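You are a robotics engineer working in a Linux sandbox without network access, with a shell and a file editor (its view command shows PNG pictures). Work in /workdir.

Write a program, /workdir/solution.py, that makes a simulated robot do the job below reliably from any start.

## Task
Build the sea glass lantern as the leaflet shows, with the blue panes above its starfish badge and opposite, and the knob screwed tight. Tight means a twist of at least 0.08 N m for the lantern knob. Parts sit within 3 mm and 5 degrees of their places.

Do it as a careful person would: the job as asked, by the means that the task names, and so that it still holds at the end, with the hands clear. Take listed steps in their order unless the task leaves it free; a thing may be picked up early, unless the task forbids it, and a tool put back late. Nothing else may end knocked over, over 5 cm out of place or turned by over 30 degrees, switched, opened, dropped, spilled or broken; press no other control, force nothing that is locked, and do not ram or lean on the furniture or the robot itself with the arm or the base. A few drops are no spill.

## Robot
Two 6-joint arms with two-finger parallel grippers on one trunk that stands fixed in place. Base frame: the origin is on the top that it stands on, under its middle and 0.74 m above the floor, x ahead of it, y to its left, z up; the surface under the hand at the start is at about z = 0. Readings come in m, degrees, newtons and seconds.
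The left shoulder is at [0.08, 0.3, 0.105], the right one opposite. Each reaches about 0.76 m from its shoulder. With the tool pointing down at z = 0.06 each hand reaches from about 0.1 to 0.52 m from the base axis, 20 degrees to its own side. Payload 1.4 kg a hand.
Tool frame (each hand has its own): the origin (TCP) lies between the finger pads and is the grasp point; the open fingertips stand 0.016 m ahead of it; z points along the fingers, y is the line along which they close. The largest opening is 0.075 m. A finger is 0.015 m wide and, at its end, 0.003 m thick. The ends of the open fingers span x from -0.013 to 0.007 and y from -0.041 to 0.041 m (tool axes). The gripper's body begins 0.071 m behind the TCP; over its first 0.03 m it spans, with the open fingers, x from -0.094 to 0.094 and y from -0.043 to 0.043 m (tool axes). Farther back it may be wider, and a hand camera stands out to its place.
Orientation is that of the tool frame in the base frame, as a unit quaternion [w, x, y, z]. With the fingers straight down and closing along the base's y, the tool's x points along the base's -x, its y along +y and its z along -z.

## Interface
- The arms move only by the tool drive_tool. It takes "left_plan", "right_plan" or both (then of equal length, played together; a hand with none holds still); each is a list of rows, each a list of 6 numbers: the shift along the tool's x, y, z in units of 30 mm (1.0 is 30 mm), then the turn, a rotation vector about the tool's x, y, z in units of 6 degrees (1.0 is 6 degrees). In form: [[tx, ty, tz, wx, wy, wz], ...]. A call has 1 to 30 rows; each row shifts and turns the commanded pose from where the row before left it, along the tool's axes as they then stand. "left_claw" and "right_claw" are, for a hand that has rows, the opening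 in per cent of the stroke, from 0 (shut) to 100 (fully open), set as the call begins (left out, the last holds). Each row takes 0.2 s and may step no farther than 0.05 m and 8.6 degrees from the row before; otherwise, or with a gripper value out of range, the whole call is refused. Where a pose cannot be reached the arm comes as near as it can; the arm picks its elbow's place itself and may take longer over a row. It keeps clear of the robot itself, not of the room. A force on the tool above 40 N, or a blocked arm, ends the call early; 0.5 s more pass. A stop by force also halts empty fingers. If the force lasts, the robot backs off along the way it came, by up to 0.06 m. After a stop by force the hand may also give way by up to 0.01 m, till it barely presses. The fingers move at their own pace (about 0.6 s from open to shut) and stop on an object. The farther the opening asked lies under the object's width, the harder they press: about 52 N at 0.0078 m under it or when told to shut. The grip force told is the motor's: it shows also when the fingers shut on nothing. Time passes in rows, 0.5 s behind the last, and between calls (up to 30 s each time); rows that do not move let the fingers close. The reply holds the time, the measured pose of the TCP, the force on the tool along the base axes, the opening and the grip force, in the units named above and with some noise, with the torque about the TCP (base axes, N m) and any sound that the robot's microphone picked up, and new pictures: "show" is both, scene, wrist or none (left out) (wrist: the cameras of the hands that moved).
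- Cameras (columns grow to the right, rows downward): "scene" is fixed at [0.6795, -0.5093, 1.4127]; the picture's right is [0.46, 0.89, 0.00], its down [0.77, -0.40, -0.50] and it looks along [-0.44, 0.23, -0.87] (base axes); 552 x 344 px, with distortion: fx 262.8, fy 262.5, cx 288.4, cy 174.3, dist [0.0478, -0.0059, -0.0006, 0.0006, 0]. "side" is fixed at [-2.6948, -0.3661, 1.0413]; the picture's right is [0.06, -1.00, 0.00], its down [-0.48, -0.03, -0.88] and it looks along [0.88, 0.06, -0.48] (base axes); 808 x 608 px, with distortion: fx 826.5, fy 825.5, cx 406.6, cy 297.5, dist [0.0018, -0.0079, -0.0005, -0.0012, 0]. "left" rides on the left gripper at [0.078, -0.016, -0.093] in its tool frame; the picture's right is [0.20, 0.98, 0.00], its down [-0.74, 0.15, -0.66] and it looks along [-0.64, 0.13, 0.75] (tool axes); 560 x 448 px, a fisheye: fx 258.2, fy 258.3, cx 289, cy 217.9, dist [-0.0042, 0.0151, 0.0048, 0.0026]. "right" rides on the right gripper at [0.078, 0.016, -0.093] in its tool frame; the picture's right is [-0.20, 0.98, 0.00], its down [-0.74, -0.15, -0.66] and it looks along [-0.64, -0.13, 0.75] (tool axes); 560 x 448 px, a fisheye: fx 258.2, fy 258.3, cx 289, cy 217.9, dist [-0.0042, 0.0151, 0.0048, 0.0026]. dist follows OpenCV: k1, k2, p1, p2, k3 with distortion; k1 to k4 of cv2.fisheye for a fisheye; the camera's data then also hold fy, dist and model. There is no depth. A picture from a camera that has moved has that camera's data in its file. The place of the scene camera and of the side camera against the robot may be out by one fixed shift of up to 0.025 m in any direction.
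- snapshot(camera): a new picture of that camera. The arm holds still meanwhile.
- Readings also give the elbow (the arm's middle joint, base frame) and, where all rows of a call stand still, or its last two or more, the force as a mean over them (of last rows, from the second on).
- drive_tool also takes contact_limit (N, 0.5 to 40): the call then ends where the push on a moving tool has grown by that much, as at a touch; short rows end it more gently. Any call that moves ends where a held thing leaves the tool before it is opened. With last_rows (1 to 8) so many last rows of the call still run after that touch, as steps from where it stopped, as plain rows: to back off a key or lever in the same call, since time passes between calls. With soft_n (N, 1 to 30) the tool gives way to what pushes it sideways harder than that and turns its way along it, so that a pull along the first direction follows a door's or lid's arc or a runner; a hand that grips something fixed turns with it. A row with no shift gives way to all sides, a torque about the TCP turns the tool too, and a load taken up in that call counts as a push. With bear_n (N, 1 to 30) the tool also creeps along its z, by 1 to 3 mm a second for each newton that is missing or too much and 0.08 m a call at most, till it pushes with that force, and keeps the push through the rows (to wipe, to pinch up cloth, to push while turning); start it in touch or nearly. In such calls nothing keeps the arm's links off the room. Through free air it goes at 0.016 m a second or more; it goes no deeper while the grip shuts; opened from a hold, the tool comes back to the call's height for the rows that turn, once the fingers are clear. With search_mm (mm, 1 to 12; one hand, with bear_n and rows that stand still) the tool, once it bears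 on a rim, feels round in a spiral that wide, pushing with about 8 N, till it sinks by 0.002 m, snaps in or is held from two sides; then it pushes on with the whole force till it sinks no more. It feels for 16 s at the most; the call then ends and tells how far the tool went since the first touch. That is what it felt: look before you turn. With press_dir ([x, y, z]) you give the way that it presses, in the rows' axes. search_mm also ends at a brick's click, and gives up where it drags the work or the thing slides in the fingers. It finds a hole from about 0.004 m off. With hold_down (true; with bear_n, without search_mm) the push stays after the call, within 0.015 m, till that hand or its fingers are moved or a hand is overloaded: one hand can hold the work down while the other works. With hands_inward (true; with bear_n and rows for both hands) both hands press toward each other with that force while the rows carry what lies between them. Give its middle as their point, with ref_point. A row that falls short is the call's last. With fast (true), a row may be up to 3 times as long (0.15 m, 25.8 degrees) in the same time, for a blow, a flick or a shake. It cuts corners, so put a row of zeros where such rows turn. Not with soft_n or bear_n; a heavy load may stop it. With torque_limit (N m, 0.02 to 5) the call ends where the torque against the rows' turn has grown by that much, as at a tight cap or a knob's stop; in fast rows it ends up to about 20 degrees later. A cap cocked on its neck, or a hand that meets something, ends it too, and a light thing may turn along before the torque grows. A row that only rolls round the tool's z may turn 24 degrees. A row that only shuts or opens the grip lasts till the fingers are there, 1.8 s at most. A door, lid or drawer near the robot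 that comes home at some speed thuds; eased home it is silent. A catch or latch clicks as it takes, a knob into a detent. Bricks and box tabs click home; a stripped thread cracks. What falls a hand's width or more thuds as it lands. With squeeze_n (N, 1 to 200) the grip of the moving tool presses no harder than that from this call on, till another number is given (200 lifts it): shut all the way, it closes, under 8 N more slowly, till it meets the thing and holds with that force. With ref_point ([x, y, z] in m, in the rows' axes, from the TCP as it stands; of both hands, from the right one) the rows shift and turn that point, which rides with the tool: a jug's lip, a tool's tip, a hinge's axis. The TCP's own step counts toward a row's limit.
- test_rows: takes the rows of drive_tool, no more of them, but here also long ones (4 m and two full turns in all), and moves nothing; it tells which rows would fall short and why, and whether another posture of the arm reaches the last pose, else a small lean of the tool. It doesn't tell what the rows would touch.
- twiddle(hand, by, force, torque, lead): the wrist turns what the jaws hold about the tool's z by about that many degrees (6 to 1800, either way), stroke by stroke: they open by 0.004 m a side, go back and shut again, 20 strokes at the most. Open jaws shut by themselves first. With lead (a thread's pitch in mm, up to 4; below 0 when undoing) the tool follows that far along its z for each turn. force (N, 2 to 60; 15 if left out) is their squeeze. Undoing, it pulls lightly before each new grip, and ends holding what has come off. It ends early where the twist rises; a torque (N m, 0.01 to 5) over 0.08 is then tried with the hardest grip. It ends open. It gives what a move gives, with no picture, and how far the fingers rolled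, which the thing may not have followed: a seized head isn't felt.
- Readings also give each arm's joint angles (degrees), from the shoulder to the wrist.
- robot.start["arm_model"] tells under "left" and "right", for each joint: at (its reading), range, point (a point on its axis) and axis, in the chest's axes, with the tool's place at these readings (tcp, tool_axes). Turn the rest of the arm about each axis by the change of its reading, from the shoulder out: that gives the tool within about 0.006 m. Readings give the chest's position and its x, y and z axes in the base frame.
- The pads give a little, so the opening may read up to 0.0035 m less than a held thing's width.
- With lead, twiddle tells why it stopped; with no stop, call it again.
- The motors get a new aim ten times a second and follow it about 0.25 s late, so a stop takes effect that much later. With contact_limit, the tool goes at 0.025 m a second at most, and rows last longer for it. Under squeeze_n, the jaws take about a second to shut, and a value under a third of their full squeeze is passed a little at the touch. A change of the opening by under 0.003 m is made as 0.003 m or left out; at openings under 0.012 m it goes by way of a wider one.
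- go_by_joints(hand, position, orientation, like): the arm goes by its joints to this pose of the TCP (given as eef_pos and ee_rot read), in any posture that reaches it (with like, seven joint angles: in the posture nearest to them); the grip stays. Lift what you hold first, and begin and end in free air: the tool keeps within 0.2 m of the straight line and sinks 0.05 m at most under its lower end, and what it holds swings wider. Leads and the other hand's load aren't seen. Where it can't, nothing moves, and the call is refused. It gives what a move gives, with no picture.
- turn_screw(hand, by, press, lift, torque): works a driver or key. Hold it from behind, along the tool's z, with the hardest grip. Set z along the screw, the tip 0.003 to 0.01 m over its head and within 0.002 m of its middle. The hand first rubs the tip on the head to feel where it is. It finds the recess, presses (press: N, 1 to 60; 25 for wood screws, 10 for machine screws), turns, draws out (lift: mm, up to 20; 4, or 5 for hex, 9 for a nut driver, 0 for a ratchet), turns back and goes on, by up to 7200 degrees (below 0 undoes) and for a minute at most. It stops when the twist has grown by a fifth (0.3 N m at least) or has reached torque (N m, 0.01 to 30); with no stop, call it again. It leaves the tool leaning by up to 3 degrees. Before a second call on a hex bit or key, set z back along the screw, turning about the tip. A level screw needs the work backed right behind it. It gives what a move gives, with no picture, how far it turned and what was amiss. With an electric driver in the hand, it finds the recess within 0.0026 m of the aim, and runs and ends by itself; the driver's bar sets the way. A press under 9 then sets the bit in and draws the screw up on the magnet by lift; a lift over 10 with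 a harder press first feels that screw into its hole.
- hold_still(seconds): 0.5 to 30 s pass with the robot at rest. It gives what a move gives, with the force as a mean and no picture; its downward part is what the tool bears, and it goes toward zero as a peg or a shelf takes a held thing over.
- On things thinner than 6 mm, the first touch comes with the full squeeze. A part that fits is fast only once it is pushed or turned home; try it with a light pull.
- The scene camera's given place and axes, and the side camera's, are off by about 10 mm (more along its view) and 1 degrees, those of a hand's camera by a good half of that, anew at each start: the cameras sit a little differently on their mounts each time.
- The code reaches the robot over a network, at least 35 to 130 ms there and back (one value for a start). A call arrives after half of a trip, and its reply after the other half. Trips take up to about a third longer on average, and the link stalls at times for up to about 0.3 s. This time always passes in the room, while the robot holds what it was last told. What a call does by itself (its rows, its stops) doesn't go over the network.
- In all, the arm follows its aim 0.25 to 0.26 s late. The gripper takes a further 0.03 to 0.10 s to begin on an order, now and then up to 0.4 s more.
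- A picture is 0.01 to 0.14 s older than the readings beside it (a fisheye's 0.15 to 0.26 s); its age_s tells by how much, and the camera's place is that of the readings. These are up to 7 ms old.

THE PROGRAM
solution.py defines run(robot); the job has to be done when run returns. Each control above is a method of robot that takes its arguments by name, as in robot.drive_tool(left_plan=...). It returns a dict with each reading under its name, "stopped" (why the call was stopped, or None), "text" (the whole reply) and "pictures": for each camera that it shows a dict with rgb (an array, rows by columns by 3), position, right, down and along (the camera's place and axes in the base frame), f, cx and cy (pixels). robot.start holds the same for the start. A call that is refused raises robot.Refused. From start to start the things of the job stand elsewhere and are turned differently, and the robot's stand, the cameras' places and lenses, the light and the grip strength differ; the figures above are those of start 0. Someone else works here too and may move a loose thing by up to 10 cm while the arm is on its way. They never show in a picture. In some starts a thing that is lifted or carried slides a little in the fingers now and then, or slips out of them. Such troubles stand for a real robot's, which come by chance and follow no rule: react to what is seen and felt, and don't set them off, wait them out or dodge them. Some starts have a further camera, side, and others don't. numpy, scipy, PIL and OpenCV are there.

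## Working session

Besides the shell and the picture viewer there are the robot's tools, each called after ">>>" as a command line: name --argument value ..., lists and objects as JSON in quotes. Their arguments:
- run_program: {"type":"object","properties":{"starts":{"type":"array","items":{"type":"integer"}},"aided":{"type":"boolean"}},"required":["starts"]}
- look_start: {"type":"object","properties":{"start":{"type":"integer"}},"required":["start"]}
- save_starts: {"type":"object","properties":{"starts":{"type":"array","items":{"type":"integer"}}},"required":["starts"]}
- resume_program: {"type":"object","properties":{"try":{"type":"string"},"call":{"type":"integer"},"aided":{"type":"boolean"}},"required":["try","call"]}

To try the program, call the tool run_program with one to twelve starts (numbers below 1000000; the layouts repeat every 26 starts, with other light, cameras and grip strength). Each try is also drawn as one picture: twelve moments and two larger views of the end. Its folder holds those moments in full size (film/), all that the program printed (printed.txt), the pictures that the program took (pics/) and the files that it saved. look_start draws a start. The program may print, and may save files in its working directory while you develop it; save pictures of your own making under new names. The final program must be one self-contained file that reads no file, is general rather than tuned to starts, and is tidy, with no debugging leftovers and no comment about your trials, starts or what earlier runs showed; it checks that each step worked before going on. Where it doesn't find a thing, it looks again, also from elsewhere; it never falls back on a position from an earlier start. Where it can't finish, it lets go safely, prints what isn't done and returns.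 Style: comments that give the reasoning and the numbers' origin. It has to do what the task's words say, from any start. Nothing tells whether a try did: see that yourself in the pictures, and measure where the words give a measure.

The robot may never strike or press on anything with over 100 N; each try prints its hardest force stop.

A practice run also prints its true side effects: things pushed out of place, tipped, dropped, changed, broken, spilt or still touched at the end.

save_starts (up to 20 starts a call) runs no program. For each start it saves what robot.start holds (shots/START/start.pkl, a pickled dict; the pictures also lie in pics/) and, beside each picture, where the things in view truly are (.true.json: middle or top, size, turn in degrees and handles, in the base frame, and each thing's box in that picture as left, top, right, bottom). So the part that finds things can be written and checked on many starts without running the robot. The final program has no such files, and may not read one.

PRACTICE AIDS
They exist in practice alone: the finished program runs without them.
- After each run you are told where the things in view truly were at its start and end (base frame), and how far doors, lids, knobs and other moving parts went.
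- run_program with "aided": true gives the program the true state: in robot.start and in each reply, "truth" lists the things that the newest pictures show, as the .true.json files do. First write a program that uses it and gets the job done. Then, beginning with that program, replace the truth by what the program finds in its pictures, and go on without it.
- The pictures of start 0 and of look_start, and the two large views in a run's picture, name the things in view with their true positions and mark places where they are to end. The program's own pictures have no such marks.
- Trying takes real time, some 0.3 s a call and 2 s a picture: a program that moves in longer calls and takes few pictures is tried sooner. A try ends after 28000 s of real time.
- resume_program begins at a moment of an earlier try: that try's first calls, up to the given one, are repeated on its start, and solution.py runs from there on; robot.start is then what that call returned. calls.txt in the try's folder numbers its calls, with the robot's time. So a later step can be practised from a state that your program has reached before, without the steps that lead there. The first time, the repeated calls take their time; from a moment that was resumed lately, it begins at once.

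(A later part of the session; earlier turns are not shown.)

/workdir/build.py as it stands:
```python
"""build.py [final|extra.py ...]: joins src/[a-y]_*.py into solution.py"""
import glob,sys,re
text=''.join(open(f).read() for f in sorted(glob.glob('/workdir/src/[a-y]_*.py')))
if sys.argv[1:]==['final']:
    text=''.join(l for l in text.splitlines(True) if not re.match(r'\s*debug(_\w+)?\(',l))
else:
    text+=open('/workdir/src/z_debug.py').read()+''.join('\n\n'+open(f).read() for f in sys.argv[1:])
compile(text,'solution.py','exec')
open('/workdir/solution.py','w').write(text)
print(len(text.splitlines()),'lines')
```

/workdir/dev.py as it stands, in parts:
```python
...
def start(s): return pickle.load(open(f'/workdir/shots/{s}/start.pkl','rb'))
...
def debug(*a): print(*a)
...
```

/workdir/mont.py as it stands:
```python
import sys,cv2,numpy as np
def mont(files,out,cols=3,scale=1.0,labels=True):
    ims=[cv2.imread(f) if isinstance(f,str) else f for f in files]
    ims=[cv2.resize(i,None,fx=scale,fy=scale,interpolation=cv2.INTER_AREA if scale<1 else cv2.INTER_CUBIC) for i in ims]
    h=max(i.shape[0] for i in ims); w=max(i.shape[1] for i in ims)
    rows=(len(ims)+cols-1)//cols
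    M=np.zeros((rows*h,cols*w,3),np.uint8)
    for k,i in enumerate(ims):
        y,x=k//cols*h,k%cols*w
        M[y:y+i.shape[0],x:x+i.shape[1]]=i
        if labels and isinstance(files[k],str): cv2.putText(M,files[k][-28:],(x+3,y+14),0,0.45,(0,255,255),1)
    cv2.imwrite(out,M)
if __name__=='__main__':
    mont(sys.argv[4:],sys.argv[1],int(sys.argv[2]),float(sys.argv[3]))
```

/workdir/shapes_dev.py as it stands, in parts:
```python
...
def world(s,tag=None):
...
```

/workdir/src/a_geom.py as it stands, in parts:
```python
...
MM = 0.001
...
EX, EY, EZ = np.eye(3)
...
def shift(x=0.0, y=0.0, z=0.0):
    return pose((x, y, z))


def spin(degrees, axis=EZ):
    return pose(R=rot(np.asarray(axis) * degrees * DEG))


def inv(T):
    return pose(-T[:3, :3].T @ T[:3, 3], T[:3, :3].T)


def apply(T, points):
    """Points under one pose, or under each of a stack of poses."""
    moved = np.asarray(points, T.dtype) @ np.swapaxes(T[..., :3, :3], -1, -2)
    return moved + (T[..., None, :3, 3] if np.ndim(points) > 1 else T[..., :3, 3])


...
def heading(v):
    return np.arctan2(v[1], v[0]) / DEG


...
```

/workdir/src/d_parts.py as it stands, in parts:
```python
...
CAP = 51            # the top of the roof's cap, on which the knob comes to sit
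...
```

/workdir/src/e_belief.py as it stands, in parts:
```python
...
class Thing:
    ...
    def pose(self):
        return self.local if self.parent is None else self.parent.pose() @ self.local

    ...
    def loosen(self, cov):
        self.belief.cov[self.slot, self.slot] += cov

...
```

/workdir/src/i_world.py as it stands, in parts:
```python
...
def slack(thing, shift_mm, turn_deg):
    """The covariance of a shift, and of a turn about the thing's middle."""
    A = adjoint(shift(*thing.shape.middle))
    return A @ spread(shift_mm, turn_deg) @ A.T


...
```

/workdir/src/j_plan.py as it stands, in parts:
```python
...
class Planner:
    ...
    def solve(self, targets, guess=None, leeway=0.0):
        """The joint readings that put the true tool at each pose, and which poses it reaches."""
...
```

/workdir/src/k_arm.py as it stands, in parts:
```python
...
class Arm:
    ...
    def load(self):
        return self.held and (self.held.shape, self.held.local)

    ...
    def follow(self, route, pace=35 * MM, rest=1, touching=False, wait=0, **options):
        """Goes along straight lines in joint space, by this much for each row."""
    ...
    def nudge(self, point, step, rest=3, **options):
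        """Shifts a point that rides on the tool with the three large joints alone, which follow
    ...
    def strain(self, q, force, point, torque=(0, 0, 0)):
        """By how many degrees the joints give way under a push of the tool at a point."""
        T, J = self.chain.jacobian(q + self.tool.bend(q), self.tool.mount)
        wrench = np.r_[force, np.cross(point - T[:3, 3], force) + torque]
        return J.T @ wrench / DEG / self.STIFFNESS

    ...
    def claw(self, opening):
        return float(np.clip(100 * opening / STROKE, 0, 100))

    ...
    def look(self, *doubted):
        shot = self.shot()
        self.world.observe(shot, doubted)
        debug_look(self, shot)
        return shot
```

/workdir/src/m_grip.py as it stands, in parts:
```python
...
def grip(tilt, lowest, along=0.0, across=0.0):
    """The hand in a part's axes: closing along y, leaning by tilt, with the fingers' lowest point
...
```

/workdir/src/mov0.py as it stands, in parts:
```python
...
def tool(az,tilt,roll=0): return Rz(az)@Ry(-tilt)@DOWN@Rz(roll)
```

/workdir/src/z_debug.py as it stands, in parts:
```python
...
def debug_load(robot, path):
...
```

```bash
cd /workdir; cat src/z_debug.py exp/x6.py exp/x7.py dev.py crop.py
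```

```text
import time as _time
np.set_printoptions(precision=2, suppress=True, linewidth=200)
_log = open("log.txt", "a")
_count = [0, 0]


def debug(*a):
    print(*a, file=_log, flush=True)


def debug_call(arm, rows, options):
    r = arm.reply
    _count[0] += 1
    print(_count[0], r["time"], *arm.tool.q.round(3), *arm.aim.round(3), *r.get("right_mean force", r["right_ft_force"]), *r["right_torque"], file=open("state.txt", "a"))
    text = [l for l in r["text"].split("\n") if l and not l.startswith(("left_", "right_", "chest", "time", "right joints", "left joints", "stops so"))]
    debug("  #%d t%.0f rows %d" % (_count[0], r["time"], len(rows)), " ".join("%s=%s" % (k[:7], v if not isinstance(v, float) else round(v, 1)) for k, v in options.items() if k not in ("show", "press_dir")),
          "F", np.array(r.get("right_mean force", r["right_ft_force"])).round(0), "w %.1f/%.0f" % (r["right_grip_width"] * 1e3, r["right_gripper_force"]), "dq", (arm.tool.q - arm.aim).round(1), " | ".join(dict.fromkeys(text))[:130])


def debug_look(arm, shot):
    _count[1] += 1
    im = cv2.resize(shot.picture.rgb[..., ::-1].astype("u1"), None, fx=2, fy=2, interpolation=cv2.INTER_CUBIC)
    line = ""
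    for t in arm.world.things:
        f = t.fit
        if f.seen > 8:
            line += " %s %.2f" % (t.name.split()[-1][:5], f.match) + ("(%.1f)" % (np.linalg.norm(f.step[:3]) * 1e3) if np.linalg.norm(f.step[:3]) > 0.001 else "")
        if hasattr(f, "outline"):
            for p, m in zip(f.outline.pixels, f.misses):
                cv2.circle(im, tuple(((p + 0.5) * 32 - 8).astype(int)), 16, (0, 255, 0) if abs(m) < 1 else (0, 0, 255), -1, cv2.LINE_AA, 4)
    cv2.imwrite("L%03d.jpg" % _count[1], im)
    debug("   L%d" % _count[1], line)
    import pickle
    pickle.dump(dict(call=_count[0], q=shot.q, camera=arm.world.camera.pose(), mount=arm.world.camera.local, opening=arm.opening, truth=arm.reply.get("truth"),
                     data={k: (np.asarray(v, "u1") if k == "rgb" else v) for k, v in arm.reply["pictures"]["right"].items()},
                     things=[(t.name, t.pose()) for t in arm.world.things]), open("L%03d.pkl" % _count[1], "wb"))


def debug_trail(arm, move, pace):
    print(_count[0], pace, *move.round(2), *(arm.tool.q - arm.aim).round(3), *arm.tool.q.round(1), *(arm.lead - arm.droop).round(3), file=open("trail.txt", "a"))


def debug_save(job, name):
    import pickle
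    class P(pickle.Pickler):
        def persistent_id(self, o):
            if o is job.arm.robot:
                return "robot"
            if isinstance(o, type) and globals().get(o.__name__) is o and o.__module__ == __name__:
                return o.__name__
        def reducer_override(self, o):
            if not isinstance(o, type) and type(o).__module__ == __name__ and not isinstance(o, Exception):
                return object.__new__, (type(o),), o.__dict__
            return NotImplemented
    P(open("ck_%s.pkl" % name, "wb")).dump((job, _count))
    debug("CHECKPOINT", name, "call", _count[0])


def debug_load(robot, path):
    import pickle
    class U(pickle.Unpickler):
        def persistent_load(self, k):
            return robot if k == "robot" else globals()[k]
    job, _count[:] = U(open(path, "rb")).load()
    debug("RESUMED", path, "dq", job.world.chain.read(robot.start) - job.world.tool.q)
    return job
def run(robot):
    j = debug_load(robot, "/workdir/runs/014_start1/ck_12.pkl"); arm, world, kit = j.arm, j.world, j.kit
    for t in world.things: t.shape.blunt = []
    world.hand.shape.blunt = []
    knob, roof = kit.knob, kit.roof
    knob.shape, roof.shape = knob_shape(), roof_shape()
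    knob.loosen(slack(knob, 1.5, .3)); roof.loosen(slack(roof, 1, .3))
    hold = grip(30, 9)
    costs = rate_grips(j.planner, knob, knob.pose(), Handling(knob.shape, [(hold, 0)], 27, 26, 20, 15, 9, .5), 0.015)[0]
    j.pick(knob, KNOB, turns_of(knob.shape)[costs[:, 0].argmin()], hold)
    def seat(az):
        T = kit.base.pose()
        return shift(*apply(roof.local, (0, 0, CAP * MM))) @ spin(az - heading(T[:3, 0]))
    def tell(tag):
        t = {x["name"]: x for x in arm.reply.get("truth") or []}
        debug("TT", tag, *[(t["lantern " + n].get("centre"), t["lantern " + n].get("yaw"), t["lantern " + n].get("tilt")) for n in ("knob", "roof", "base") if "lantern " + n in t], "Tq", arm.reply["right_torque"], "rel", (to_twist(inv(roof.pose() @ shift(z=CAP * MM)) @ knob.pose()) / np.repeat([MM, DEG], 3)).round(1), "roof", (to_twist(roof.local) / np.repeat([MM, DEG], 3)).round(1))
        return t["lantern knob"]["centre"][2]
    def see(tag):
        roof.loosen(slack(roof, np.array([1, 1, .2]), np.array([.3, .3, 1])))
        arm.look(); return tell(tag)
    arm.travel(j.planner.solve(j.hand_for(knob, seat(70), 0.025)[None])[0][0], rest=3, show="wrist"); arm.look(knob)
    arm.slide(j.hand_for(knob, seat(70), 0.015), 4 * MM, rest=3, show="wrist"); arm.look(knob); s = seat(70)
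    for off in ((0, 0), (1.5, 0), (-1.5, 0), (0, 1.5), (0, -1.5)):
        off = np.array(off) * MM
        s = seat(70)
        for _ in range(4):
            if np.abs(j.nudge_to(knob, s, np.r_[off, 0.012])).max() < 0.6 * MM: break
        j.nudge_to(knob, s, np.r_[off, 0.007])
        if see("landed") < 0.2045: break
        arm.slide(j.hand_for(knob, seat(70), 0.015), 4 * MM, rest=3, touching=True)
    else: return
    debug_save(j, "on")
    height = 0.0075
    arm.droop[:] = 0
    def arc(a, b, up, force):
        s = kit.base.pose() @ shift(z=up) @ seat(0)
        q = j.planner.solve(np.array([s @ spin(az) @ hold for az in np.linspace(a, b, int(abs(a - b) / 6.5) + 2)]), leeway=2)[0]
        return [p + arm.strain(p, -force * EZ, s[:3, 3]) for p in q]
    for n in range(29):
        hold = inv(world.hand.local @ knob.local)
        stopped = arm.follow(arc(70, -35, height, 1.5), rest=2, touching=True, show="wrist")
        z = see("end %d %s" % (n, stopped)) if n > 22 else tell("end %d" % n)
        knob.hand_over(roof); arm.held = None
        knob.loosen(slack(knob, .5, 1))
        hold = grip(30, 9)
        arm.follow(arc(-35, 70, height, 0)[1:], rest=2, wait=2, right_claw=arm.claw(0.042))
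        if n % 3 == 0: arm.anchor()
        z = see("free %d" % n)
        height = float(np.clip(knob.local[2, 3] - CAP * MM, 0, 0.008))
        knob.turn(spin(heading(world.tool.pose()[:3, 1]) - heading(knob.pose()[:3, 1])))
        foot = apply(world.tool.pose() @ inv(hold), (0, 0, 0))
        miss = apply(kit.base.pose() @ seat(70), (0, 0, height)) - foot
        debug("regrip miss", miss / MM)
        if np.abs(miss).max() > 1.5 * MM:
            arm.nudge(foot, miss, rest=1)
        debug_save(j, "k%d" % n)
        arm.run([], 5, right_claw=0, squeeze_n=12)
        knob.hand_over(world.hand); arm.held = knob
        knob.loosen(slack(knob, .7, 1))
def run(robot):
    j = debug_load(robot, "/workdir/runs/014_start1/ck_12.pkl"); arm, world, kit = j.arm, j.world, j.kit
    for t in world.things: t.shape.blunt = []
    world.hand.shape.blunt = []
    knob, roof = kit.knob, kit.roof
    knob.shape, roof.shape = knob_shape(), roof_shape()
    knob.loosen(slack(knob, 1.5, .3)); roof.loosen(slack(roof, 1, .3))
    hold = grip(30, 9)
    costs = rate_grips(j.planner, knob, knob.pose(), Handling(knob.shape, [(hold, 0)], 27, 26, 20, 15, 9, .5), 0.015)[0]
    j.pick(knob, KNOB, turns_of(knob.shape)[costs[:, 0].argmin()], hold)
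    def seat(az):
        T = kit.base.pose()
        return shift(*apply(roof.local, (0, 0, CAP * MM))) @ spin(az - heading(T[:3, 0]))
    def tell(tag):
        t = {x["name"]: x for x in arm.reply.get("truth") or []}
        debug("TT", tag, *[(t["lantern " + n].get("centre")) for n in ("knob", "roof") if "lantern " + n in t], "F", arm.reply.get("right_mean force", arm.reply["right_ft_force"]), "rel", (to_twist(inv(kit.base.pose() @ seat(70)) @ knob.pose()) / np.repeat([MM, DEG], 3)).round(1)[:5])
        return t["lantern knob"]["centre"][2]
    def see(tag):
        roof.loosen(slack(roof, np.array([1, 1, .2]), np.array([.3, .3, 1])))
        arm.look(); return tell(tag)
    arm.travel(j.planner.solve(j.hand_for(knob, seat(70), 0.025)[None])[0][0], rest=3, show="wrist"); arm.look(knob)
    arm.slide(j.hand_for(knob, seat(70), 0.015), 4 * MM, rest=3, show="wrist"); arm.look(knob); s = seat(70)
    for off in ((0, 0), (1, 0), (2, 0), (3, 0), (-1, 0), (-2, 0), (0, 1), (0, -1), (0, 2), (0, -2), (0, 0)):
        debug("TRIAL", off)
        off = np.array(off) * MM
        s = seat(70)
        for _ in range(4):
            if np.abs(j.nudge_to(knob, s, np.r_[off, 0.012])).max() < 0.6 * MM: break
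        j.nudge_to(knob, s, np.r_[off, 0.007])
        see("landed")
        arm.nudge(knob.pose()[:3, 3], -2.5 * MM * EZ, show="wrist")
        see("pushed")
        j.nudge_to(knob, s, np.r_[off, 0.016])
        see("up")
import pickle,glob,os,json,sys,time
for f in sorted(glob.glob('/workdir/src/[a-y]_*.py')): exec(compile(open(f).read(),f,'exec'))
from mont import mont
np.set_printoptions(precision=3,suppress=True,linewidth=190)
def load(run):
    log=pickle.load(open(f'{run}/log.pkl','rb'))
    files={c:sorted(glob.glob(f'{run}/pics/*_{c}.png'))[1:] for c in('left','right')}
    out=[];k={'left':0,'right':0}
    for l in log:
        for c,p in l['pics'].items():
            if c in k:
                f=files[c][k[c]];k[c]+=1
                out.append(dict(file=f,hand=c,meta={**p,'rgb':cv2.imread(f)[...,::-1]},l=l))
    return out
def start(s): return pickle.load(open(f'/workdir/shots/{s}/start.pkl','rb'))
def truth(s):
    th={}
    for k in (s%26,s%26+26):
      for f in glob.glob(f'/workdir/shots/{k}/pics/*.true.json'):
        for t in json.load(open(f))['things']: th[(t['name'],tuple(t['centre']))]=t
    th=list(th.values());names={t['name'] for t in th};dy=-0.07*(s%26 in(4,22))
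    def add(n,c,y=-45): 
        if n not in names: th.append(dict(name=n,centre=c,yaw=y,tilt=0))
    add('lantern base',[0.398,-0.175+dy,0.019]);add('brass candle holder',[0.209,-0.063+dy,0.019])
    for n,k,x in(('lantern post board','lantern post',.096),('lantern pane board','mosaic pane',-.0745)):
        P=[t for t in th if t['name'].endswith(k)];c=np.mean([t['centre'] for t in P],0);y=P[0]['yaw']
        add(n,list(c-x*np.array([np.cos(y*DEG),np.sin(y*DEG),0])),y)
    return th
def draw(pic,outs,scale=2):
    im=cv2.resize(pic.rgb[...,::-1].astype('u1'),None,fx=scale,fy=scale,interpolation=cv2.INTER_CUBIC)
    for o in outs:
        ms=getattr(o,'misses',None);o=getattr(o,'outline',o)
        if not hasattr(o,'pixels'): continue
        for k,p in enumerate(o.pixels):
            col=(0,0,255) if ms is None or not abs(ms[k])<1 else (0,255,0)
            cv2.circle(im,tuple(((p+0.5)*scale*16-8).astype(int)),16,col,-1,cv2.LINE_AA,4)
    return im
def debug(*a): print(*a)
def debug_call(*a): pass
def debug_look(*a): pass
def debug_trail(*a): pass
def debug_save(*a): pass
def debug_trail(*a): pass
def debug_save(*a): pass
class _Robot:
    class Refused(Exception): pass
def ck(path):
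    class U(pickle.Unpickler):
        def persistent_load(self, k): return _Robot() if k == "robot" else globals()[k]
    return U(open(path, "rb")).load()[0]
"""crop.py out.png cols x0 y0 x1 y1 scale files... (pkl = raw picture of a look at 1x; jpg = overlay at 2x)"""
import sys,cv2,pickle,numpy as np
out,cols=sys.argv[1],int(sys.argv[2]); x0,y0,x1,y1=map(int,sys.argv[3:7]); s=float(sys.argv[7]); ims=[]
for f in sys.argv[8:]:
    if f.endswith("pkl"): im=pickle.load(open(f,"rb"))["data"]["rgb"][y0:y1,x0:x1,2::-1]
    elif f.endswith("jpg"): im=cv2.imread(f)[2*y0:2*y1,2*x0:2*x1]
    else: im=cv2.imread(f)[y0:y1,x0:x1]
    im=cv2.resize(np.ascontiguousarray(im),(int((x1-x0)*s),int((y1-y0)*s)),interpolation=cv2.INTER_CUBIC)
    cv2.putText(im,f[-18:],(4,14),0,0.45,(0,255,255)); ims.append(im)
while len(ims)%cols: ims.append(ims[0]*0)
cv2.imwrite(out,np.vstack([np.hstack(ims[i:i+cols]) for i in range(0,len(ims),cols)]))
```

```bash
cd /workdir; grep TT runs/019_start1/log.txt | sed -n '28,52p' | cut -c1-230; grep -n "=====\|CHECKPOINT" runs/014_start1/log.txt | head -40; tail -3 runs/014_start1/log.txt | cut -c1-200
```

```text
TT free 12 ([0.398, -0.174, 0.199], 141.0, 0) ([0.398, -0.174, 0.159], -47.0, 0) ([0.398, -0.175, 0.019], -45.0, 0) Tq [-0.01, -0.05, -0.06] rel [  0.8   0.3   3.8   1.   -0.  -78.5] roof [  0.3  -0.3 129.3   0.    0.   88.2]
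TT end 13 ([0.398, -0.175, 0.199], 36.0, 0) ([0.398, -0.175, 0.16], -47.0, 0) ([0.398, -0.175, 0.019], -45.0, 0) Tq [-0.05, 0.03, 0.09] rel [  0.6  -0.1   3.5   0.   -0.1 -78.3] roof [  0.3  -0.3 129.3   0.    0.   88.2]
TT free 13 ([0.398, -0.174, 0.199], 36.0, 0) ([0.398, -0.175, 0.159], -47.0, 0) ([0.398, -0.175, 0.019], -45.0, 0) Tq [-0.08, 0.02, -0.04] rel [  0.4   0.2   3.8   0.8   0.1 -78.3] roof [  0.3  -0.4 129.3   0.1   0.   88.1]
TT end 14 ([0.398, -0.175, 0.199], -69.0, 0) ([0.398, -0.175, 0.16], -47.0, 0) ([0.398, -0.175, 0.019], -45.0, 0) Tq [-0.07, 0.01, 0.05] rel [  0.3   0.    3.5   0.3  -0.  -78.3] roof [  0.3  -0.4 129.3   0.1   0.   88.1]
TT free 14 ([0.398, -0.175, 0.198], -68.0, 0) ([0.398, -0.175, 0.159], -47.0, 0) ([0.398, -0.175, 0.019], -45.0, 0) Tq [-0.08, -0.02, -0.06] rel [  0.3   0.1   3.4   0.6   0.  -78.2] roof [  0.4  -0.5 129.3   0.    0.   88.1]
TT end 15 ([0.398, -0.175, 0.198], -173.0, 0) ([0.398, -0.175, 0.159], -47.0, 0) ([0.398, -0.175, 0.019], -45.0, 0) Tq [-0.02, 0.02, 0.09] rel [  0.1   0.2   3.3   0.2   0.1 -78.2] roof [  0.4  -0.5 129.3   0.    0.   88.1]
TT free 15 ([0.398, -0.175, 0.198], -173.0, 0) ([0.398, -0.175, 0.159], -47.0, 0) ([0.398, -0.175, 0.019], -45.0, 0) Tq [-0.06, -0.05, -0.1] rel [  0.2   0.3   3.3   0.9  -0.2 -78.2] roof [  0.5  -0.2 129.3   0.    0.1  88.3]
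TT end 16 ([0.398, -0.175, 0.198], 82.0, 0) ([0.398, -0.175, 0.159], -47.0, 0) ([0.398, -0.175, 0.019], -45.0, 0) Tq [0.0, 0.08, 0.13] rel [ -0.2   0.5   2.3  -0.1   0.  -78.3] roof [  0.5  -0.2 129.3   0.    0.1  88.3]
TT free 16 ([0.398, -0.175, 0.198], 83.0, 0) ([0.398, -0.175, 0.159], -47.0, 0) ([0.398, -0.175, 0.019], -45.0, 0) Tq [-0.06, -0.02, -0.04] rel [  0.2   0.1   3.    0.8  -0.6 -78.3] roof [  0.5  -0.4 129.3   0.    0.1  88.1]
TT end 17 ([0.398, -0.175, 0.198], -22.0, 0) ([0.398, -0.175, 0.159], -47.0, 0) ([0.398, -0.175, 0.019], -45.0, 0) Tq [-0.01, 0.02, 0.04] rel [  0.    0.6   2.3   0.1   0.1 -78.1] roof [  0.5  -0.4 129.3   0.    0.1  88.1]
TT free 17 ([0.398, -0.175, 0.197], -22.0, 0) ([0.398, -0.175, 0.159], -47.0, 0) ([0.398, -0.175, 0.019], -45.0, 0) Tq [-0.08, -0.01, -0.08] rel [  0.2   0.1   2.8   0.9  -0.7 -78.1] roof [  0.4  -0.2 129.3   0.1   0.   88.2]
TT end 18 ([0.398, -0.175, 0.198], -127.0, 0) ([0.398, -0.175, 0.16], -47.0, 0) ([0.398, -0.175, 0.019], -45.0, 0) Tq [-0.01, 0.06, 0.07] rel [  0.1   0.6   2.5   0.3  -0.2 -78.1] roof [  0.4  -0.2 129.3   0.1   0.   88.2]
TT free 18 ([0.398, -0.174, 0.197], -127.0, 0) ([0.398, -0.175, 0.159], -47.0, 0) ([0.398, -0.175, 0.019], -45.0, 0) Tq [-0.08, 0.01, -0.1] rel [  0.1   0.1   2.5   0.2  -0.5 -78.1] roof [  0.5  -0.2 129.3   0.1   0.1  88.3]
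TT end 19 ([0.398, -0.176, 0.197], 129.0, 0) ([0.398, -0.175, 0.16], -47.0, 0) ([0.398, -0.175, 0.019], -45.0, 0) Tq [-0.1, 0.04, 0.1] rel [ -0.6   0.7   2.2  -0.    0.1 -77.9] roof [  0.5  -0.2 129.3   0.1   0.1  88.3]
TT free 19 ([0.398, -0.175, 0.197], 129.0, 0) ([0.398, -0.175, 0.159], -47.0, 0) ([0.398, -0.175, 0.019], -45.0, 0) Tq [-0.04, -0.03, -0.05] rel [  0.1   0.2   2.3   0.5  -0.3 -78. ] roof [  0.4  -0.3 129.3   0.1   0.1  88.1]
TT end 20 ([0.397, -0.174, 0.197], 63.0, 0) ([0.397, -0.174, 0.16], -48.0, 0) ([0.398, -0.175, 0.019], -45.0, 0) Tq [0.03, 0.04, 0.2] rel [  1.1  -1.6   2.2  -0.3  -0.3 -78. ] roof [  0.4  -0.3 129.3   0.1   0.1  88.1]
TT free 20 ([0.398, -0.175, 0.197], 64.0, 0) ([0.398, -0.175, 0.159], -47.0, 0) ([0.398, -0.175, 0.019], -45.0, 0) Tq [-0.07, 0.0, -0.06] rel [  0.5   0.1   1.8   0.7   0.  -77.9] roof [  0.3  -0.5 129.3   0.    0.1  88.2]
TT end 21 ([0.396, -0.174, 0.197], 63.0, 0) ([0.396, -0.174, 0.16], -48.0, 0) ([0.398, -0.175, 0.019], -45.0, 0) Tq [0.02, -0.04, 0.19] rel [  1.4  -3.2   1.6  -0.5  -0.6 -78.3] roof [  0.3  -0.5 129.3   0.    0.1  88.2]
TT free 21 ([0.398, -0.175, 0.197], 65.0, 0) ([0.398, -0.175, 0.159], -47.0, 0) ([0.398, -0.175, 0.019], -45.0, 0) Tq [-0.01, -0.03, -0.06] rel [  0.6   0.1   1.7   0.6   0.6 -78.1] roof [  0.5  -0.4 129.3   0.1   0.   88.3]
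TT end 22 ([0.397, -0.174, 0.197], 63.0, 0) ([0.397, -0.174, 0.16], -48.0, 0) ([0.398, -0.175, 0.019], -45.0, 0) Tq [0.05, 0.01, 0.12] rel [ -0.   -1.    1.5  -0.4  -0.1 -78.2] roof [  0.5  -0.4 129.3   0.1   0.   88.3]
TT free 22 ([0.398, -0.175, 0.197], 64.0, 0) ([0.398, -0.175, 0.159], -47.0, 0) ([0.398, -0.175, 0.019], -45.0, 0) Tq [-0.03, -0.04, -0.05] rel [  0.    0.    2.1   0.8  -0.  -78.2] roof [  0.3  -0.5 129.3   0.1   0.1  88. ]
TT end 23 None ([0.396, -0.174, 0.197], 63.0, 0) ([0.396, -0.174, 0.16], -48.0, 0) ([0.398, -0.175, 0.019], -45.0, 0) Tq [0.09, -0.03, 0.17] rel [  0.5  -3.1   0.6  -1.   -0.2 -76.5] roof [ -1.1  -0.3 129.4  -0.3   0.1  86.6]
TT free 23 ([0.398, -0.174, 0.197], 65.0, 0) ([0.398, -0.174, 0.159], -47.0, 0) ([0.398, -0.175, 0.019], -45.0, 0) Tq [-0.06, -0.04, -0.02] rel [  0.5  -0.2   1.6   1.1   1.2 -76.5] roof [  0.   -0.3 129.3  -0.2  -0.   88.2]
TT end 24 None ([0.396, -0.173, 0.197], 63.0, 0) ([0.396, -0.174, 0.16], -48.0, 0) ([0.398, -0.175, 0.019], -45.0, 0) Tq [0.07, -0.01, 0.15] rel [  0.3  -2.2   0.7   0.4   1.  -76.8] roof [ -1.5  -0.1 129.3  -0.3  -0.1  86.6]
TT free 24 ([0.398, -0.175, 0.197], 65.0, 0) ([0.398, -0.175, 0.159], -47.0, 0) ([0.398, -0.175, 0.019], -45.0, 0) Tq [-0.08, -0.06, -0.05] rel [  0.5  -0.1   1.6   1.1   1.  -76.8] roof [  0.3  -0.3 129.3  -0.1  -0.1  88.2]
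67:===== candle holder
110:CHECKPOINT 1 call 24
111:===== candle
153:CHECKPOINT 2 call 40
154:===== post
195:CHECKPOINT 3 call 56
196:===== post
236:CHECKPOINT 4 call 71
237:===== post
305:CHECKPOINT 5 call 98
306:===== post
344:CHECKPOINT 6 call 112
345:===== blue pane
404:CHECKPOINT 7 call 136
405:===== blue pane
449:CHECKPOINT 8 call 154
450:===== green pane
493:CHECKPOINT 9 call 171
494:===== green pane
532:CHECKPOINT 10 call 185
533:===== top frame
571:CHECKPOINT 11 call 200
572:===== roof
614:CHECKPOINT 12 call 216
615:===== knob
  #272 t634 rows 6  F [-2. -1.  3.] w 26.5/16 dq [-0.4 -0.4 -0.3 -0.3 -0.  -0.2] 
ST nudge 3 [ 0.6  1.6  7.1 -0.   1.  -0.2] sd [0.4 0.3 0.4]
TROUBLE it does not go in
```

View /workdir/start0/pics/000_scene.png

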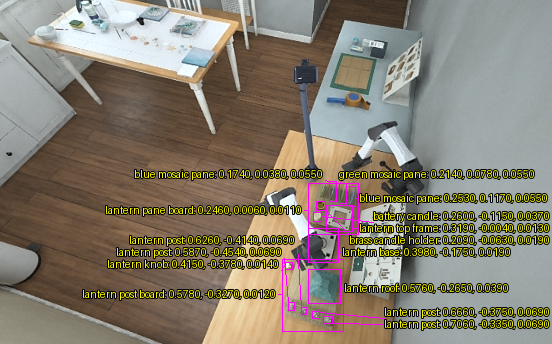

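```bash
cd /workdir; awk '/===== blue pane/{c++} c>=1&&c<=2' runs/014_start1/log.txt | head -75 | cut -c1-210
```

```text
===== blue pane
choose blue pane cost 8.7 tilt 60 let go 0.02 pickable 92
aside 0.006837134
  #113 t271 rows 26 right_c=29.3 F [-4. -2. -1.] w 22.3/0 dq [-0.2 -0.3  0.2 -0.1  1.   0.1] 
   L51  board 0.57(1.2) pane 0.48 pane 1.00(3.2) pane 0.77(1.0) pane 0.96(2.1)
aside 0.0066539906
  #114 t273 rows 7  F [ 3.  2. -0.] w 22.3/0 dq [-0.2  0.3 -0.4  1.2 -0.4 -0.3] 
   L52  frame 1.00(1.4) board 0.50 pane 0.40 pane 0.97(2.4) pane 0.67 pane 0.97
  #115 t275 rows 4  F [3. 1. 1.] w 22.3/0 dq [-0.3  0.2 -0.5  1.2  1.  -1.3] 
grip miss [ 1.12  0.15 -1.33  0.03  0.45 -0.14]
  #116 t277 rows 6 right_c=0 squeeze=30 F [3. 1. 1.] w 3.4/33 dq [-0.4  0.2 -0.3  1.1  0.6 -1.2] 
  #117 t279 rows 7  F [ 0.  1. -3.] w 3.4/32 dq [-0.2  0.3  0.1  0.1  0.4 -0.7] 
   L53  board 0.38 pane 0.42 pane 0.95(1.0) pane 0.74(1.5) pane 0.83
in hand [ 3.04 -0.75  1.02 -0.15 -1.33  0.43] opening 0.0034
  #118 t287 rows 30  F [-2. -2. -5.] w 3.4/33 dq [-0.  -0.3  0.5 -0.9 -1.1 -1.6] 
  #119 t290 rows 14  F [-3. -3. -3.] w 3.4/33 dq [-0.1 -0.3  0.5 -1.  -1.  -0.9] 
   L54  leafl 0.94 roof 0.80(1.6) pane 0.91 board 0.83 post 0.98 post 0.95 post 0.93 post 0.97 candl 0.90 knob 0.90
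ST arrive [ -4.2   1.8 106.    0.5   0.6   0.1] sd [0.7 0.2 0.4]
TRIAL (0, 0)
  #120 t292 rows 6  F [0. 2. 6.] w 3.4/33 dq [-0.1 -0.6  0.3 -0.9  0.4 -0.4] 
   L55  leafl 0.93 roof 0.76(1.2) pane 0.86 board 0.85 post 0.96 post 0.95 post 0.53 post 0.87 candl 0.91 knob 0.87
ST hover [  3.4   3.5 104.5   1.3  -0.6   0.2] sd [0.6 0.2 0.4]
  #121 t295 rows 8  F [-0. -1.  6.] w 3.4/33 dq [-0.3 -0.7  0.2 -0.9  1.5 -0.5] 
ST nudge 96 [  6.2   4.6 100.3   0.7  -2.1   0.4] sd [0.7 0.4 0.5]
  #122 t297 rows 8  F [2. 3. 7.] w 3.4/33 dq [-0.3 -0.4  0.  -0.8  1.7 -0.5] 
ST nudge 96 [  6.4   3.9 100.3   0.5  -3.8   1. ] sd [0.7 0.6 0.6]
  #123 t299 rows 8  F [2. 3. 8.] w 3.4/32 dq [-0.4 -0.4 -0.1 -1.   1.6 -0.5] 
ST nudge 96 [  6.5   4.8 101.3   0.6  -5.4   1.6] sd [0.8 0.6 0.7]
  #124 t301 rows 8  F [ 1. -1.  5.] w 3.4/33 dq [-0.4 -0.1 -0.7 -0.4  2.1 -0.5] 
ST nudge 96 [  6.4   3.9 102.2  -0.   -7.5   2.4] sd [0.9 0.7 0.7]
  #125 t304 rows 10  F [ 1. -1.  7.] w 3.4/32 dq [-0.4 -0.4 -0.3 -1.3  3.2 -0.7] 
ST nudge 92 [ 10.1   2.9 100.1  -1.3 -10.7   3. ] sd [0.9 0.8 0.8]
  #126 t307 rows 12  F [ 1. -3.  7.] w 3.4/32 dq [-0.5 -0.8 -0.  -1.6  3.7 -0.8] 
ST nudge 88 [ 11.6   3.5 100.6  -2.3 -14.5   4.2] sd [1.  0.8 0.8]
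TRIAL (0, 0)
  #127 t311 rows 16  F [-1. -1. -2.] w 3.4/32 dq [-0.2 -0.5  0.7 -1.3  0.3 -1. ] 
   L56  leafl 0.94 roof 0.86 pane 0.73(4.6) board 0.79 post 0.96 post 0.90 post 0.97 post 0.91 candl 0.94 knob 0.68
ST hover [ 2.8  3.2 99.   2.3 -2.5 -6.1] sd [4.  0.4 2.9]
  #128 t312 rows 6  F [3. 4. 2.] w 3.4/33 dq [-0.3 -0.   0.2 -0.3 -0.1 -0.5] 
ST nudge 96 [ 0.5  3.6 96.   2.1 -2.5 -5.7] sd [4.  0.5 2.9]
  #129 t314 rows 5  F [3. 4. 1.] w 3.4/32 dq [-0.3  0.1  0.  -0.1 -0.  -0.3] 
ST nudge 96 [ 0.7  1.7 95.8  2.1 -2.5 -5.8] sd [4.  0.6 2.9]
  #130 t316 rows 4  F [3. 4. 1.] w 3.4/32 dq [-0.3  0.5 -0.3  0.2 -0.  -0.3] 
ST nudge 96 [ 0.3  1.7 95.6  2.1 -2.5 -5.7] sd [4.  0.6 2.9]
  #131 t317 rows 4  F [3. 4. 1.] w 3.4/33 dq [-0.4  0.6 -0.5  0.2 -0.  -0.4] 
ST nudge 96 [ 0.1  0.6 96.1  2.2 -2.5 -5.7] sd [4.  0.6 2.9]
  #132 t319 rows 6  F [-2. -3. -2.] w 3.4/32 dq [-0.3 -0.  -0.1 -0.2 -0.  -0.4] 
ST nudge 92 [-0.2  0.3 92.7  1.8 -2.5 -5.7] sd [4.  0.6 2.9]
  #133 t320 rows 6  F [-1. -3. -1.] w 3.4/32 dq [-0.3 -0.2 -0.1  0.2 -0.  -0.3] 
ST nudge 88 [-0.3  0.2 89.   1.3 -2.5 -5.6] sd [4.  0.6 2.9]
  #134 t325 rows 21  F [ 1. -1. 15.] w 3.4/30 dq [-0.4 -0.7 -0.7 -1.9  8.7 -0.4] 
ST down [29.1  5.3 46.9  2.7 -8.  -2.3] sd [4.1 1.1 3. ]
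   L57  base 0.44 leafl 0.64(1.1) roof 0.36(3.5) pane 0.96(3.1) board 0.37(1.1) post 0.72(1.9) post 0.67(3.1) post 0.44 post 0.72(2.4) holde 0.43 candl 0.62
ST seen [35.2  2.6 48.1  3.5 -8.5 -3.7] sd [6.1 0.6 4.2]
  #135 t327 rows 2 right_c=29.3 F [-0. -1.  3.] w 22.5/0 dq [-0.4 -0.3  0.  -1.1  0.5 -0.4] 
aside 0.0058691218
  #136 t329 rows 7  F [-2. -4. -1.] w 22.5/0 dq [-0.4 -0.3  0.3 -1.  -0.9 -1.2] 
   L58  base 0.94(1.2) leafl 0.95 roof 0.80 board 0.90 post 0.96 post 0.88 post 0.54 post 0.50 holde 0.99 candl 0.90 knob 0.90
ST left [-0. -0.  0.  0. -0. -0.] sd [1.6 1.6 1.4]
CHECKPOINT 7 call 136
===== blue pane
choose blue pane cost 3.1 tilt 50 let go 0.0 pickable 85
aside 0.0078000000000000005
  #137 t336 rows 30 right_c=29.3 F [-4. -4. -4.] w 22.5/0 dq [-0.1 -0.2  0.  -0.5  1.3  0.8] 
  #138 t339 rows 12 right_c=29.3 F [-5. -3. -2.] w 22.5/0 dq [-0.2 -0.3  0.1 -0.2  0.7  0.1] 
   L59  board 0.68 pane 0.55 pane 0.74 pane 0.99(4.9)
aside 0.0066530965
  #139 t341 rows 7  F [-0. -0.  1.] w 22.5/0 dq [-0.2 -0.2 -0.5  0.7 -0.5 -1. ] 
   L60  leafl 0.95(1.3) board 0.68 pane 0.57 pane 0.66 pane 1.00(1.2)
  #140 t342 rows 4  F [5. 3. 0.] w 22.5/0 dq [-0.2  0.1  0.1  0.5 -0.1 -1. ] 
grip miss [ 1.81  0.18  1.08 -0.05  0.26 -0.02]
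  #141 t345 rows 6 right_c=0 squeeze=30 F [ 0. -0.  0.] w 3.4/27 dq [-0.2  0.2 -0.5  0.8 -0.3 -0.8] 
  #142 t347 rows 7  F [-2. -2. -2.] w 3.4/27 dq [-0.2  0.1 -0.3  0.3 -0.3 -0.8] 
   L61  board 0.75 pane 0.64 pane 0.78 pane 0.98(3.3)
in hand [ 2.95 -0.5  -0.12 -0.21 -1.24  0.45] opening 0.0034
```

```bash
cd /workdir; python crop.py v/a.png 2 100 40 460 400 1.7 runs/014_start1/L054.pkl runs/014_start1/L054.jpg runs/014_start1/L062.pkl runs/014_start1/L062.jpg; ls runs/014_start1 | head -8; python - <<'E'
import pickle
s=pickle.load(open('/workdir/shots/0/start.pkl','rb'))
print(s['arm_model']['right']['range'])
E
```

```text
L001.jpg
L001.pkl
L002.jpg
L002.pkl
L003.jpg
L003.pkl
L004.jpg
L004.pkl
[[-148.0, 173.0], [-88.0, 118.0], [0.0, 0.0], [2.0, 175.0], [-88.0, 88.0], [2.0, 178.0], [-118.0, 118.0]]
```

View /workdir/v/a.png

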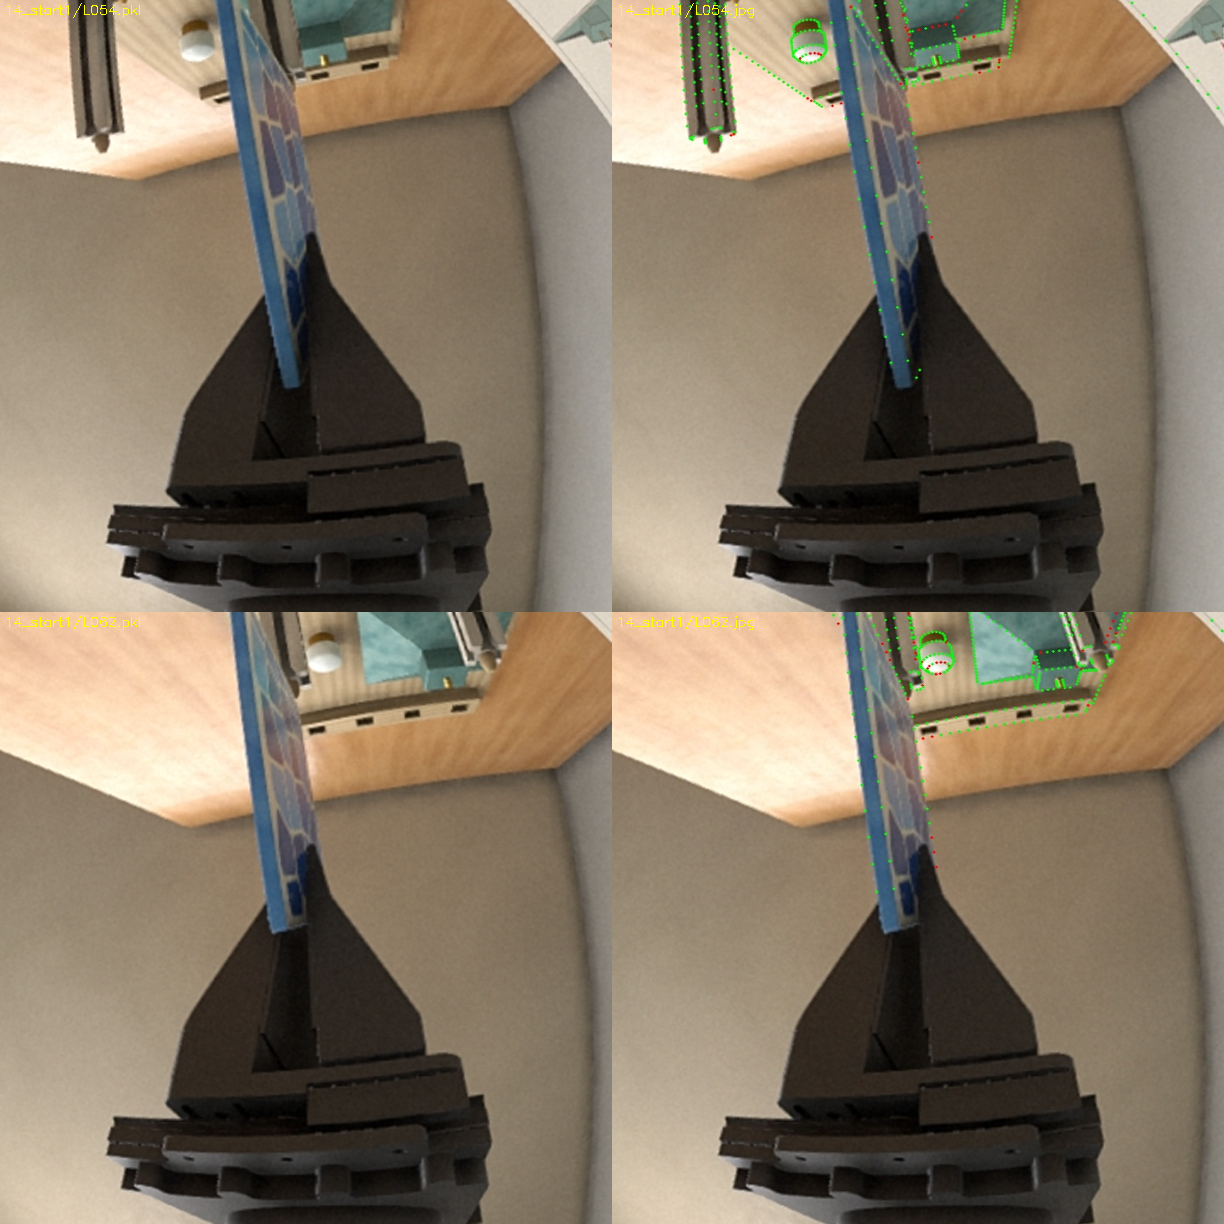

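```bash
cd /workdir; grep "CHECKPOINT k1[89]\|CHECKPOINT k20" runs/019_start1/log.txt; cat > exp/x8.py <<'E'
def run(robot):
    j = debug_load(robot, "/workdir/runs/019_start1/ck_k18.pkl"); arm, world, kit = j.arm, j.world, j.kit
    knob, roof = kit.knob, kit.roof
    hold = grip(30, 9)
    def seat(az):
        T = kit.base.pose()
        return shift(*apply(roof.local, (0, 0, CAP * MM))) @ spin(az - heading(T[:3, 0]))
    def tell(tag):
        t = {x["name"]: x for x in arm.reply.get("truth") or []}
        debug("TT", tag, *[(t["lantern " + n].get("centre"), t["lantern " + n].get("yaw")) for n in ("knob", "roof", "top frame", "base") if "lantern " + n in t], "Tq", arm.reply["right_torque"], "az %.0f" % heading((world.tool.pose() @ inv(hold))[:3, 0]), "h %.1f" % (knob.local[2, 3] / MM - CAP))
    def see(tag):
        roof.loosen(slack(roof, np.array([1, 1, .2]), np.array([.3, .3, 1])))
        knob.loosen(slack(knob, .5, .5))
        arm.look(); return tell(tag)
    def arc(a, b, up, force):
        s = kit.base.pose() @ shift(z=up) @ seat(0)
        q = j.planner.solve(np.array([s @ spin(az) @ hold for az in np.linspace(a, b, int(abs(a - b) / 6.5) + 2)]), leeway=2)[0]
        return [p + arm.strain(p, -force * EZ, s[:3, 3]) for p in q]
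    relax = arm.relax
    for n, (sq, lim) in enumerate([(20, .1), (20, .1), (20, .1), (20, .14), (30, .14), (30, .2), (45, .3)]):
        arm.run([], 5, right_claw=0, squeeze_n=sq)
        height = float(np.clip(knob.local[2, 3] - CAP * MM, 0, 0.008))
        arm.relax = lambda: (debug("STOP", arm.reply["stopped"], arm.reply["right_torque"]), relax())
        stopped = arm.follow(arc(70, -35, height, 1.5), rest=1, touching=True, torque_limit=lim)
        see("end %d sq %d lim %.2f %s" % (n, sq, lim, stopped))
        az = heading((world.tool.pose() @ inv(hold))[:3, 0])
        arm.follow(arc(az, 70, height, 0)[1:], rest=2, wait=2, right_claw=arm.claw(0.042))
        see("free %d" % n)
        foot = apply(world.tool.pose() @ inv(hold), (0, 0, 0))
        miss = apply(kit.base.pose() @ seat(70), (0, 0, height)) - foot
        if np.abs(miss).max() > 1.5 * MM:
            arm.nudge(foot, miss, rest=1)
E
python build.py exp/x8.py
```

```text
CHECKPOINT k18 call 320
CHECKPOINT k19 call 324
CHECKPOINT k20 call 328
2019 lines
```

>>> resume_program --try "019_start1" --call 320 --aided true

```text
start 1: the program ran to its end; ended at 922 s after 40 calls; force stops 0; side effects: none; picture: runs/020_start1/film.png
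truly, at the start (base frame, m): lantern post middle [0.587, -0.454, 0.069], turned -45.0 degrees; lantern post middle [0.626, -0.414, 0.069], turned -45.0 degrees; lantern post middle [0.666, -0.375, 0.069], turned -45.0 degrees; lantern post middle [0.706, -0.335, 0.069], turned -45.0 degrees; blue mosaic pane middle [0.255, 0.122, 0.055], turned -44.0 degrees; green mosaic pane middle [0.138, 0.001, 0.055], turned -44.0 degrees; green mosaic pane middle [0.216, 0.081, 0.055], turned -44.0 degrees; blue mosaic pane middle [0.177, 0.041, 0.055], turned -44.0 degrees; brass candle holder middle [0.213, -0.059, 0.019], turned -44.0 degrees; battery candle middle [0.265, -0.11, 0.037], turned -44.0 degrees; lantern top frame middle [0.322, 0.002, 0.013], turned -44.0 degrees; lantern roof middle [0.576, -0.265, 0.039], turned -45.0 degrees; lantern knob middle [0.5, -0.325, 0.024], turned -1.0 degrees; lantern base middle [0.398, -0.175, 0.019], turned -45.0 degrees; lantern post board middle [0.578, -0.327, 0.012], turned -45.0 degrees; lantern pane board middle [0.249, 0.01, 0.011], turned -44.0 degrees
truly, at the end (base frame, m): lantern post middle [0.33, -0.174, 0.075], turned 45.0 degrees; lantern post middle [0.398, -0.242, 0.075], turned 45.0 degrees; lantern post middle [0.398, -0.107, 0.075], turned 45.0 degrees; lantern post middle [0.466, -0.175, 0.075], turned 45.0 degrees; blue mosaic pane middle [0.364, -0.208, 0.079], turned 134.0 degrees; green mosaic pane middle [0.432, -0.209, 0.079], turned -136.0 degrees; green mosaic pane middle [0.365, -0.14, 0.079], turned -136.0 degrees; blue mosaic pane middle [0.513, -0.108, 0.002], turned 45.0 degrees; lantern top frame middle [0.398, -0.175, 0.132], turned 134.0 degrees; lantern roof middle [0.398, -0.175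, 0.159], turned -47.0 degrees; lantern knob middle [0.398, -0.175, 0.197], turned 64.0 degrees; lantern base middle [0.398, -0.175, 0.019], turned -45.0 degrees; lantern leaflet middle [0.556, 0.06, 0.133], turned -45.0 degrees; lantern pane board middle [0.25, 0.01, 0.011], turned -44.0 degrees; lantern post board middle [0.58, -0.326, 0.012], turned -45.0 degrees
```

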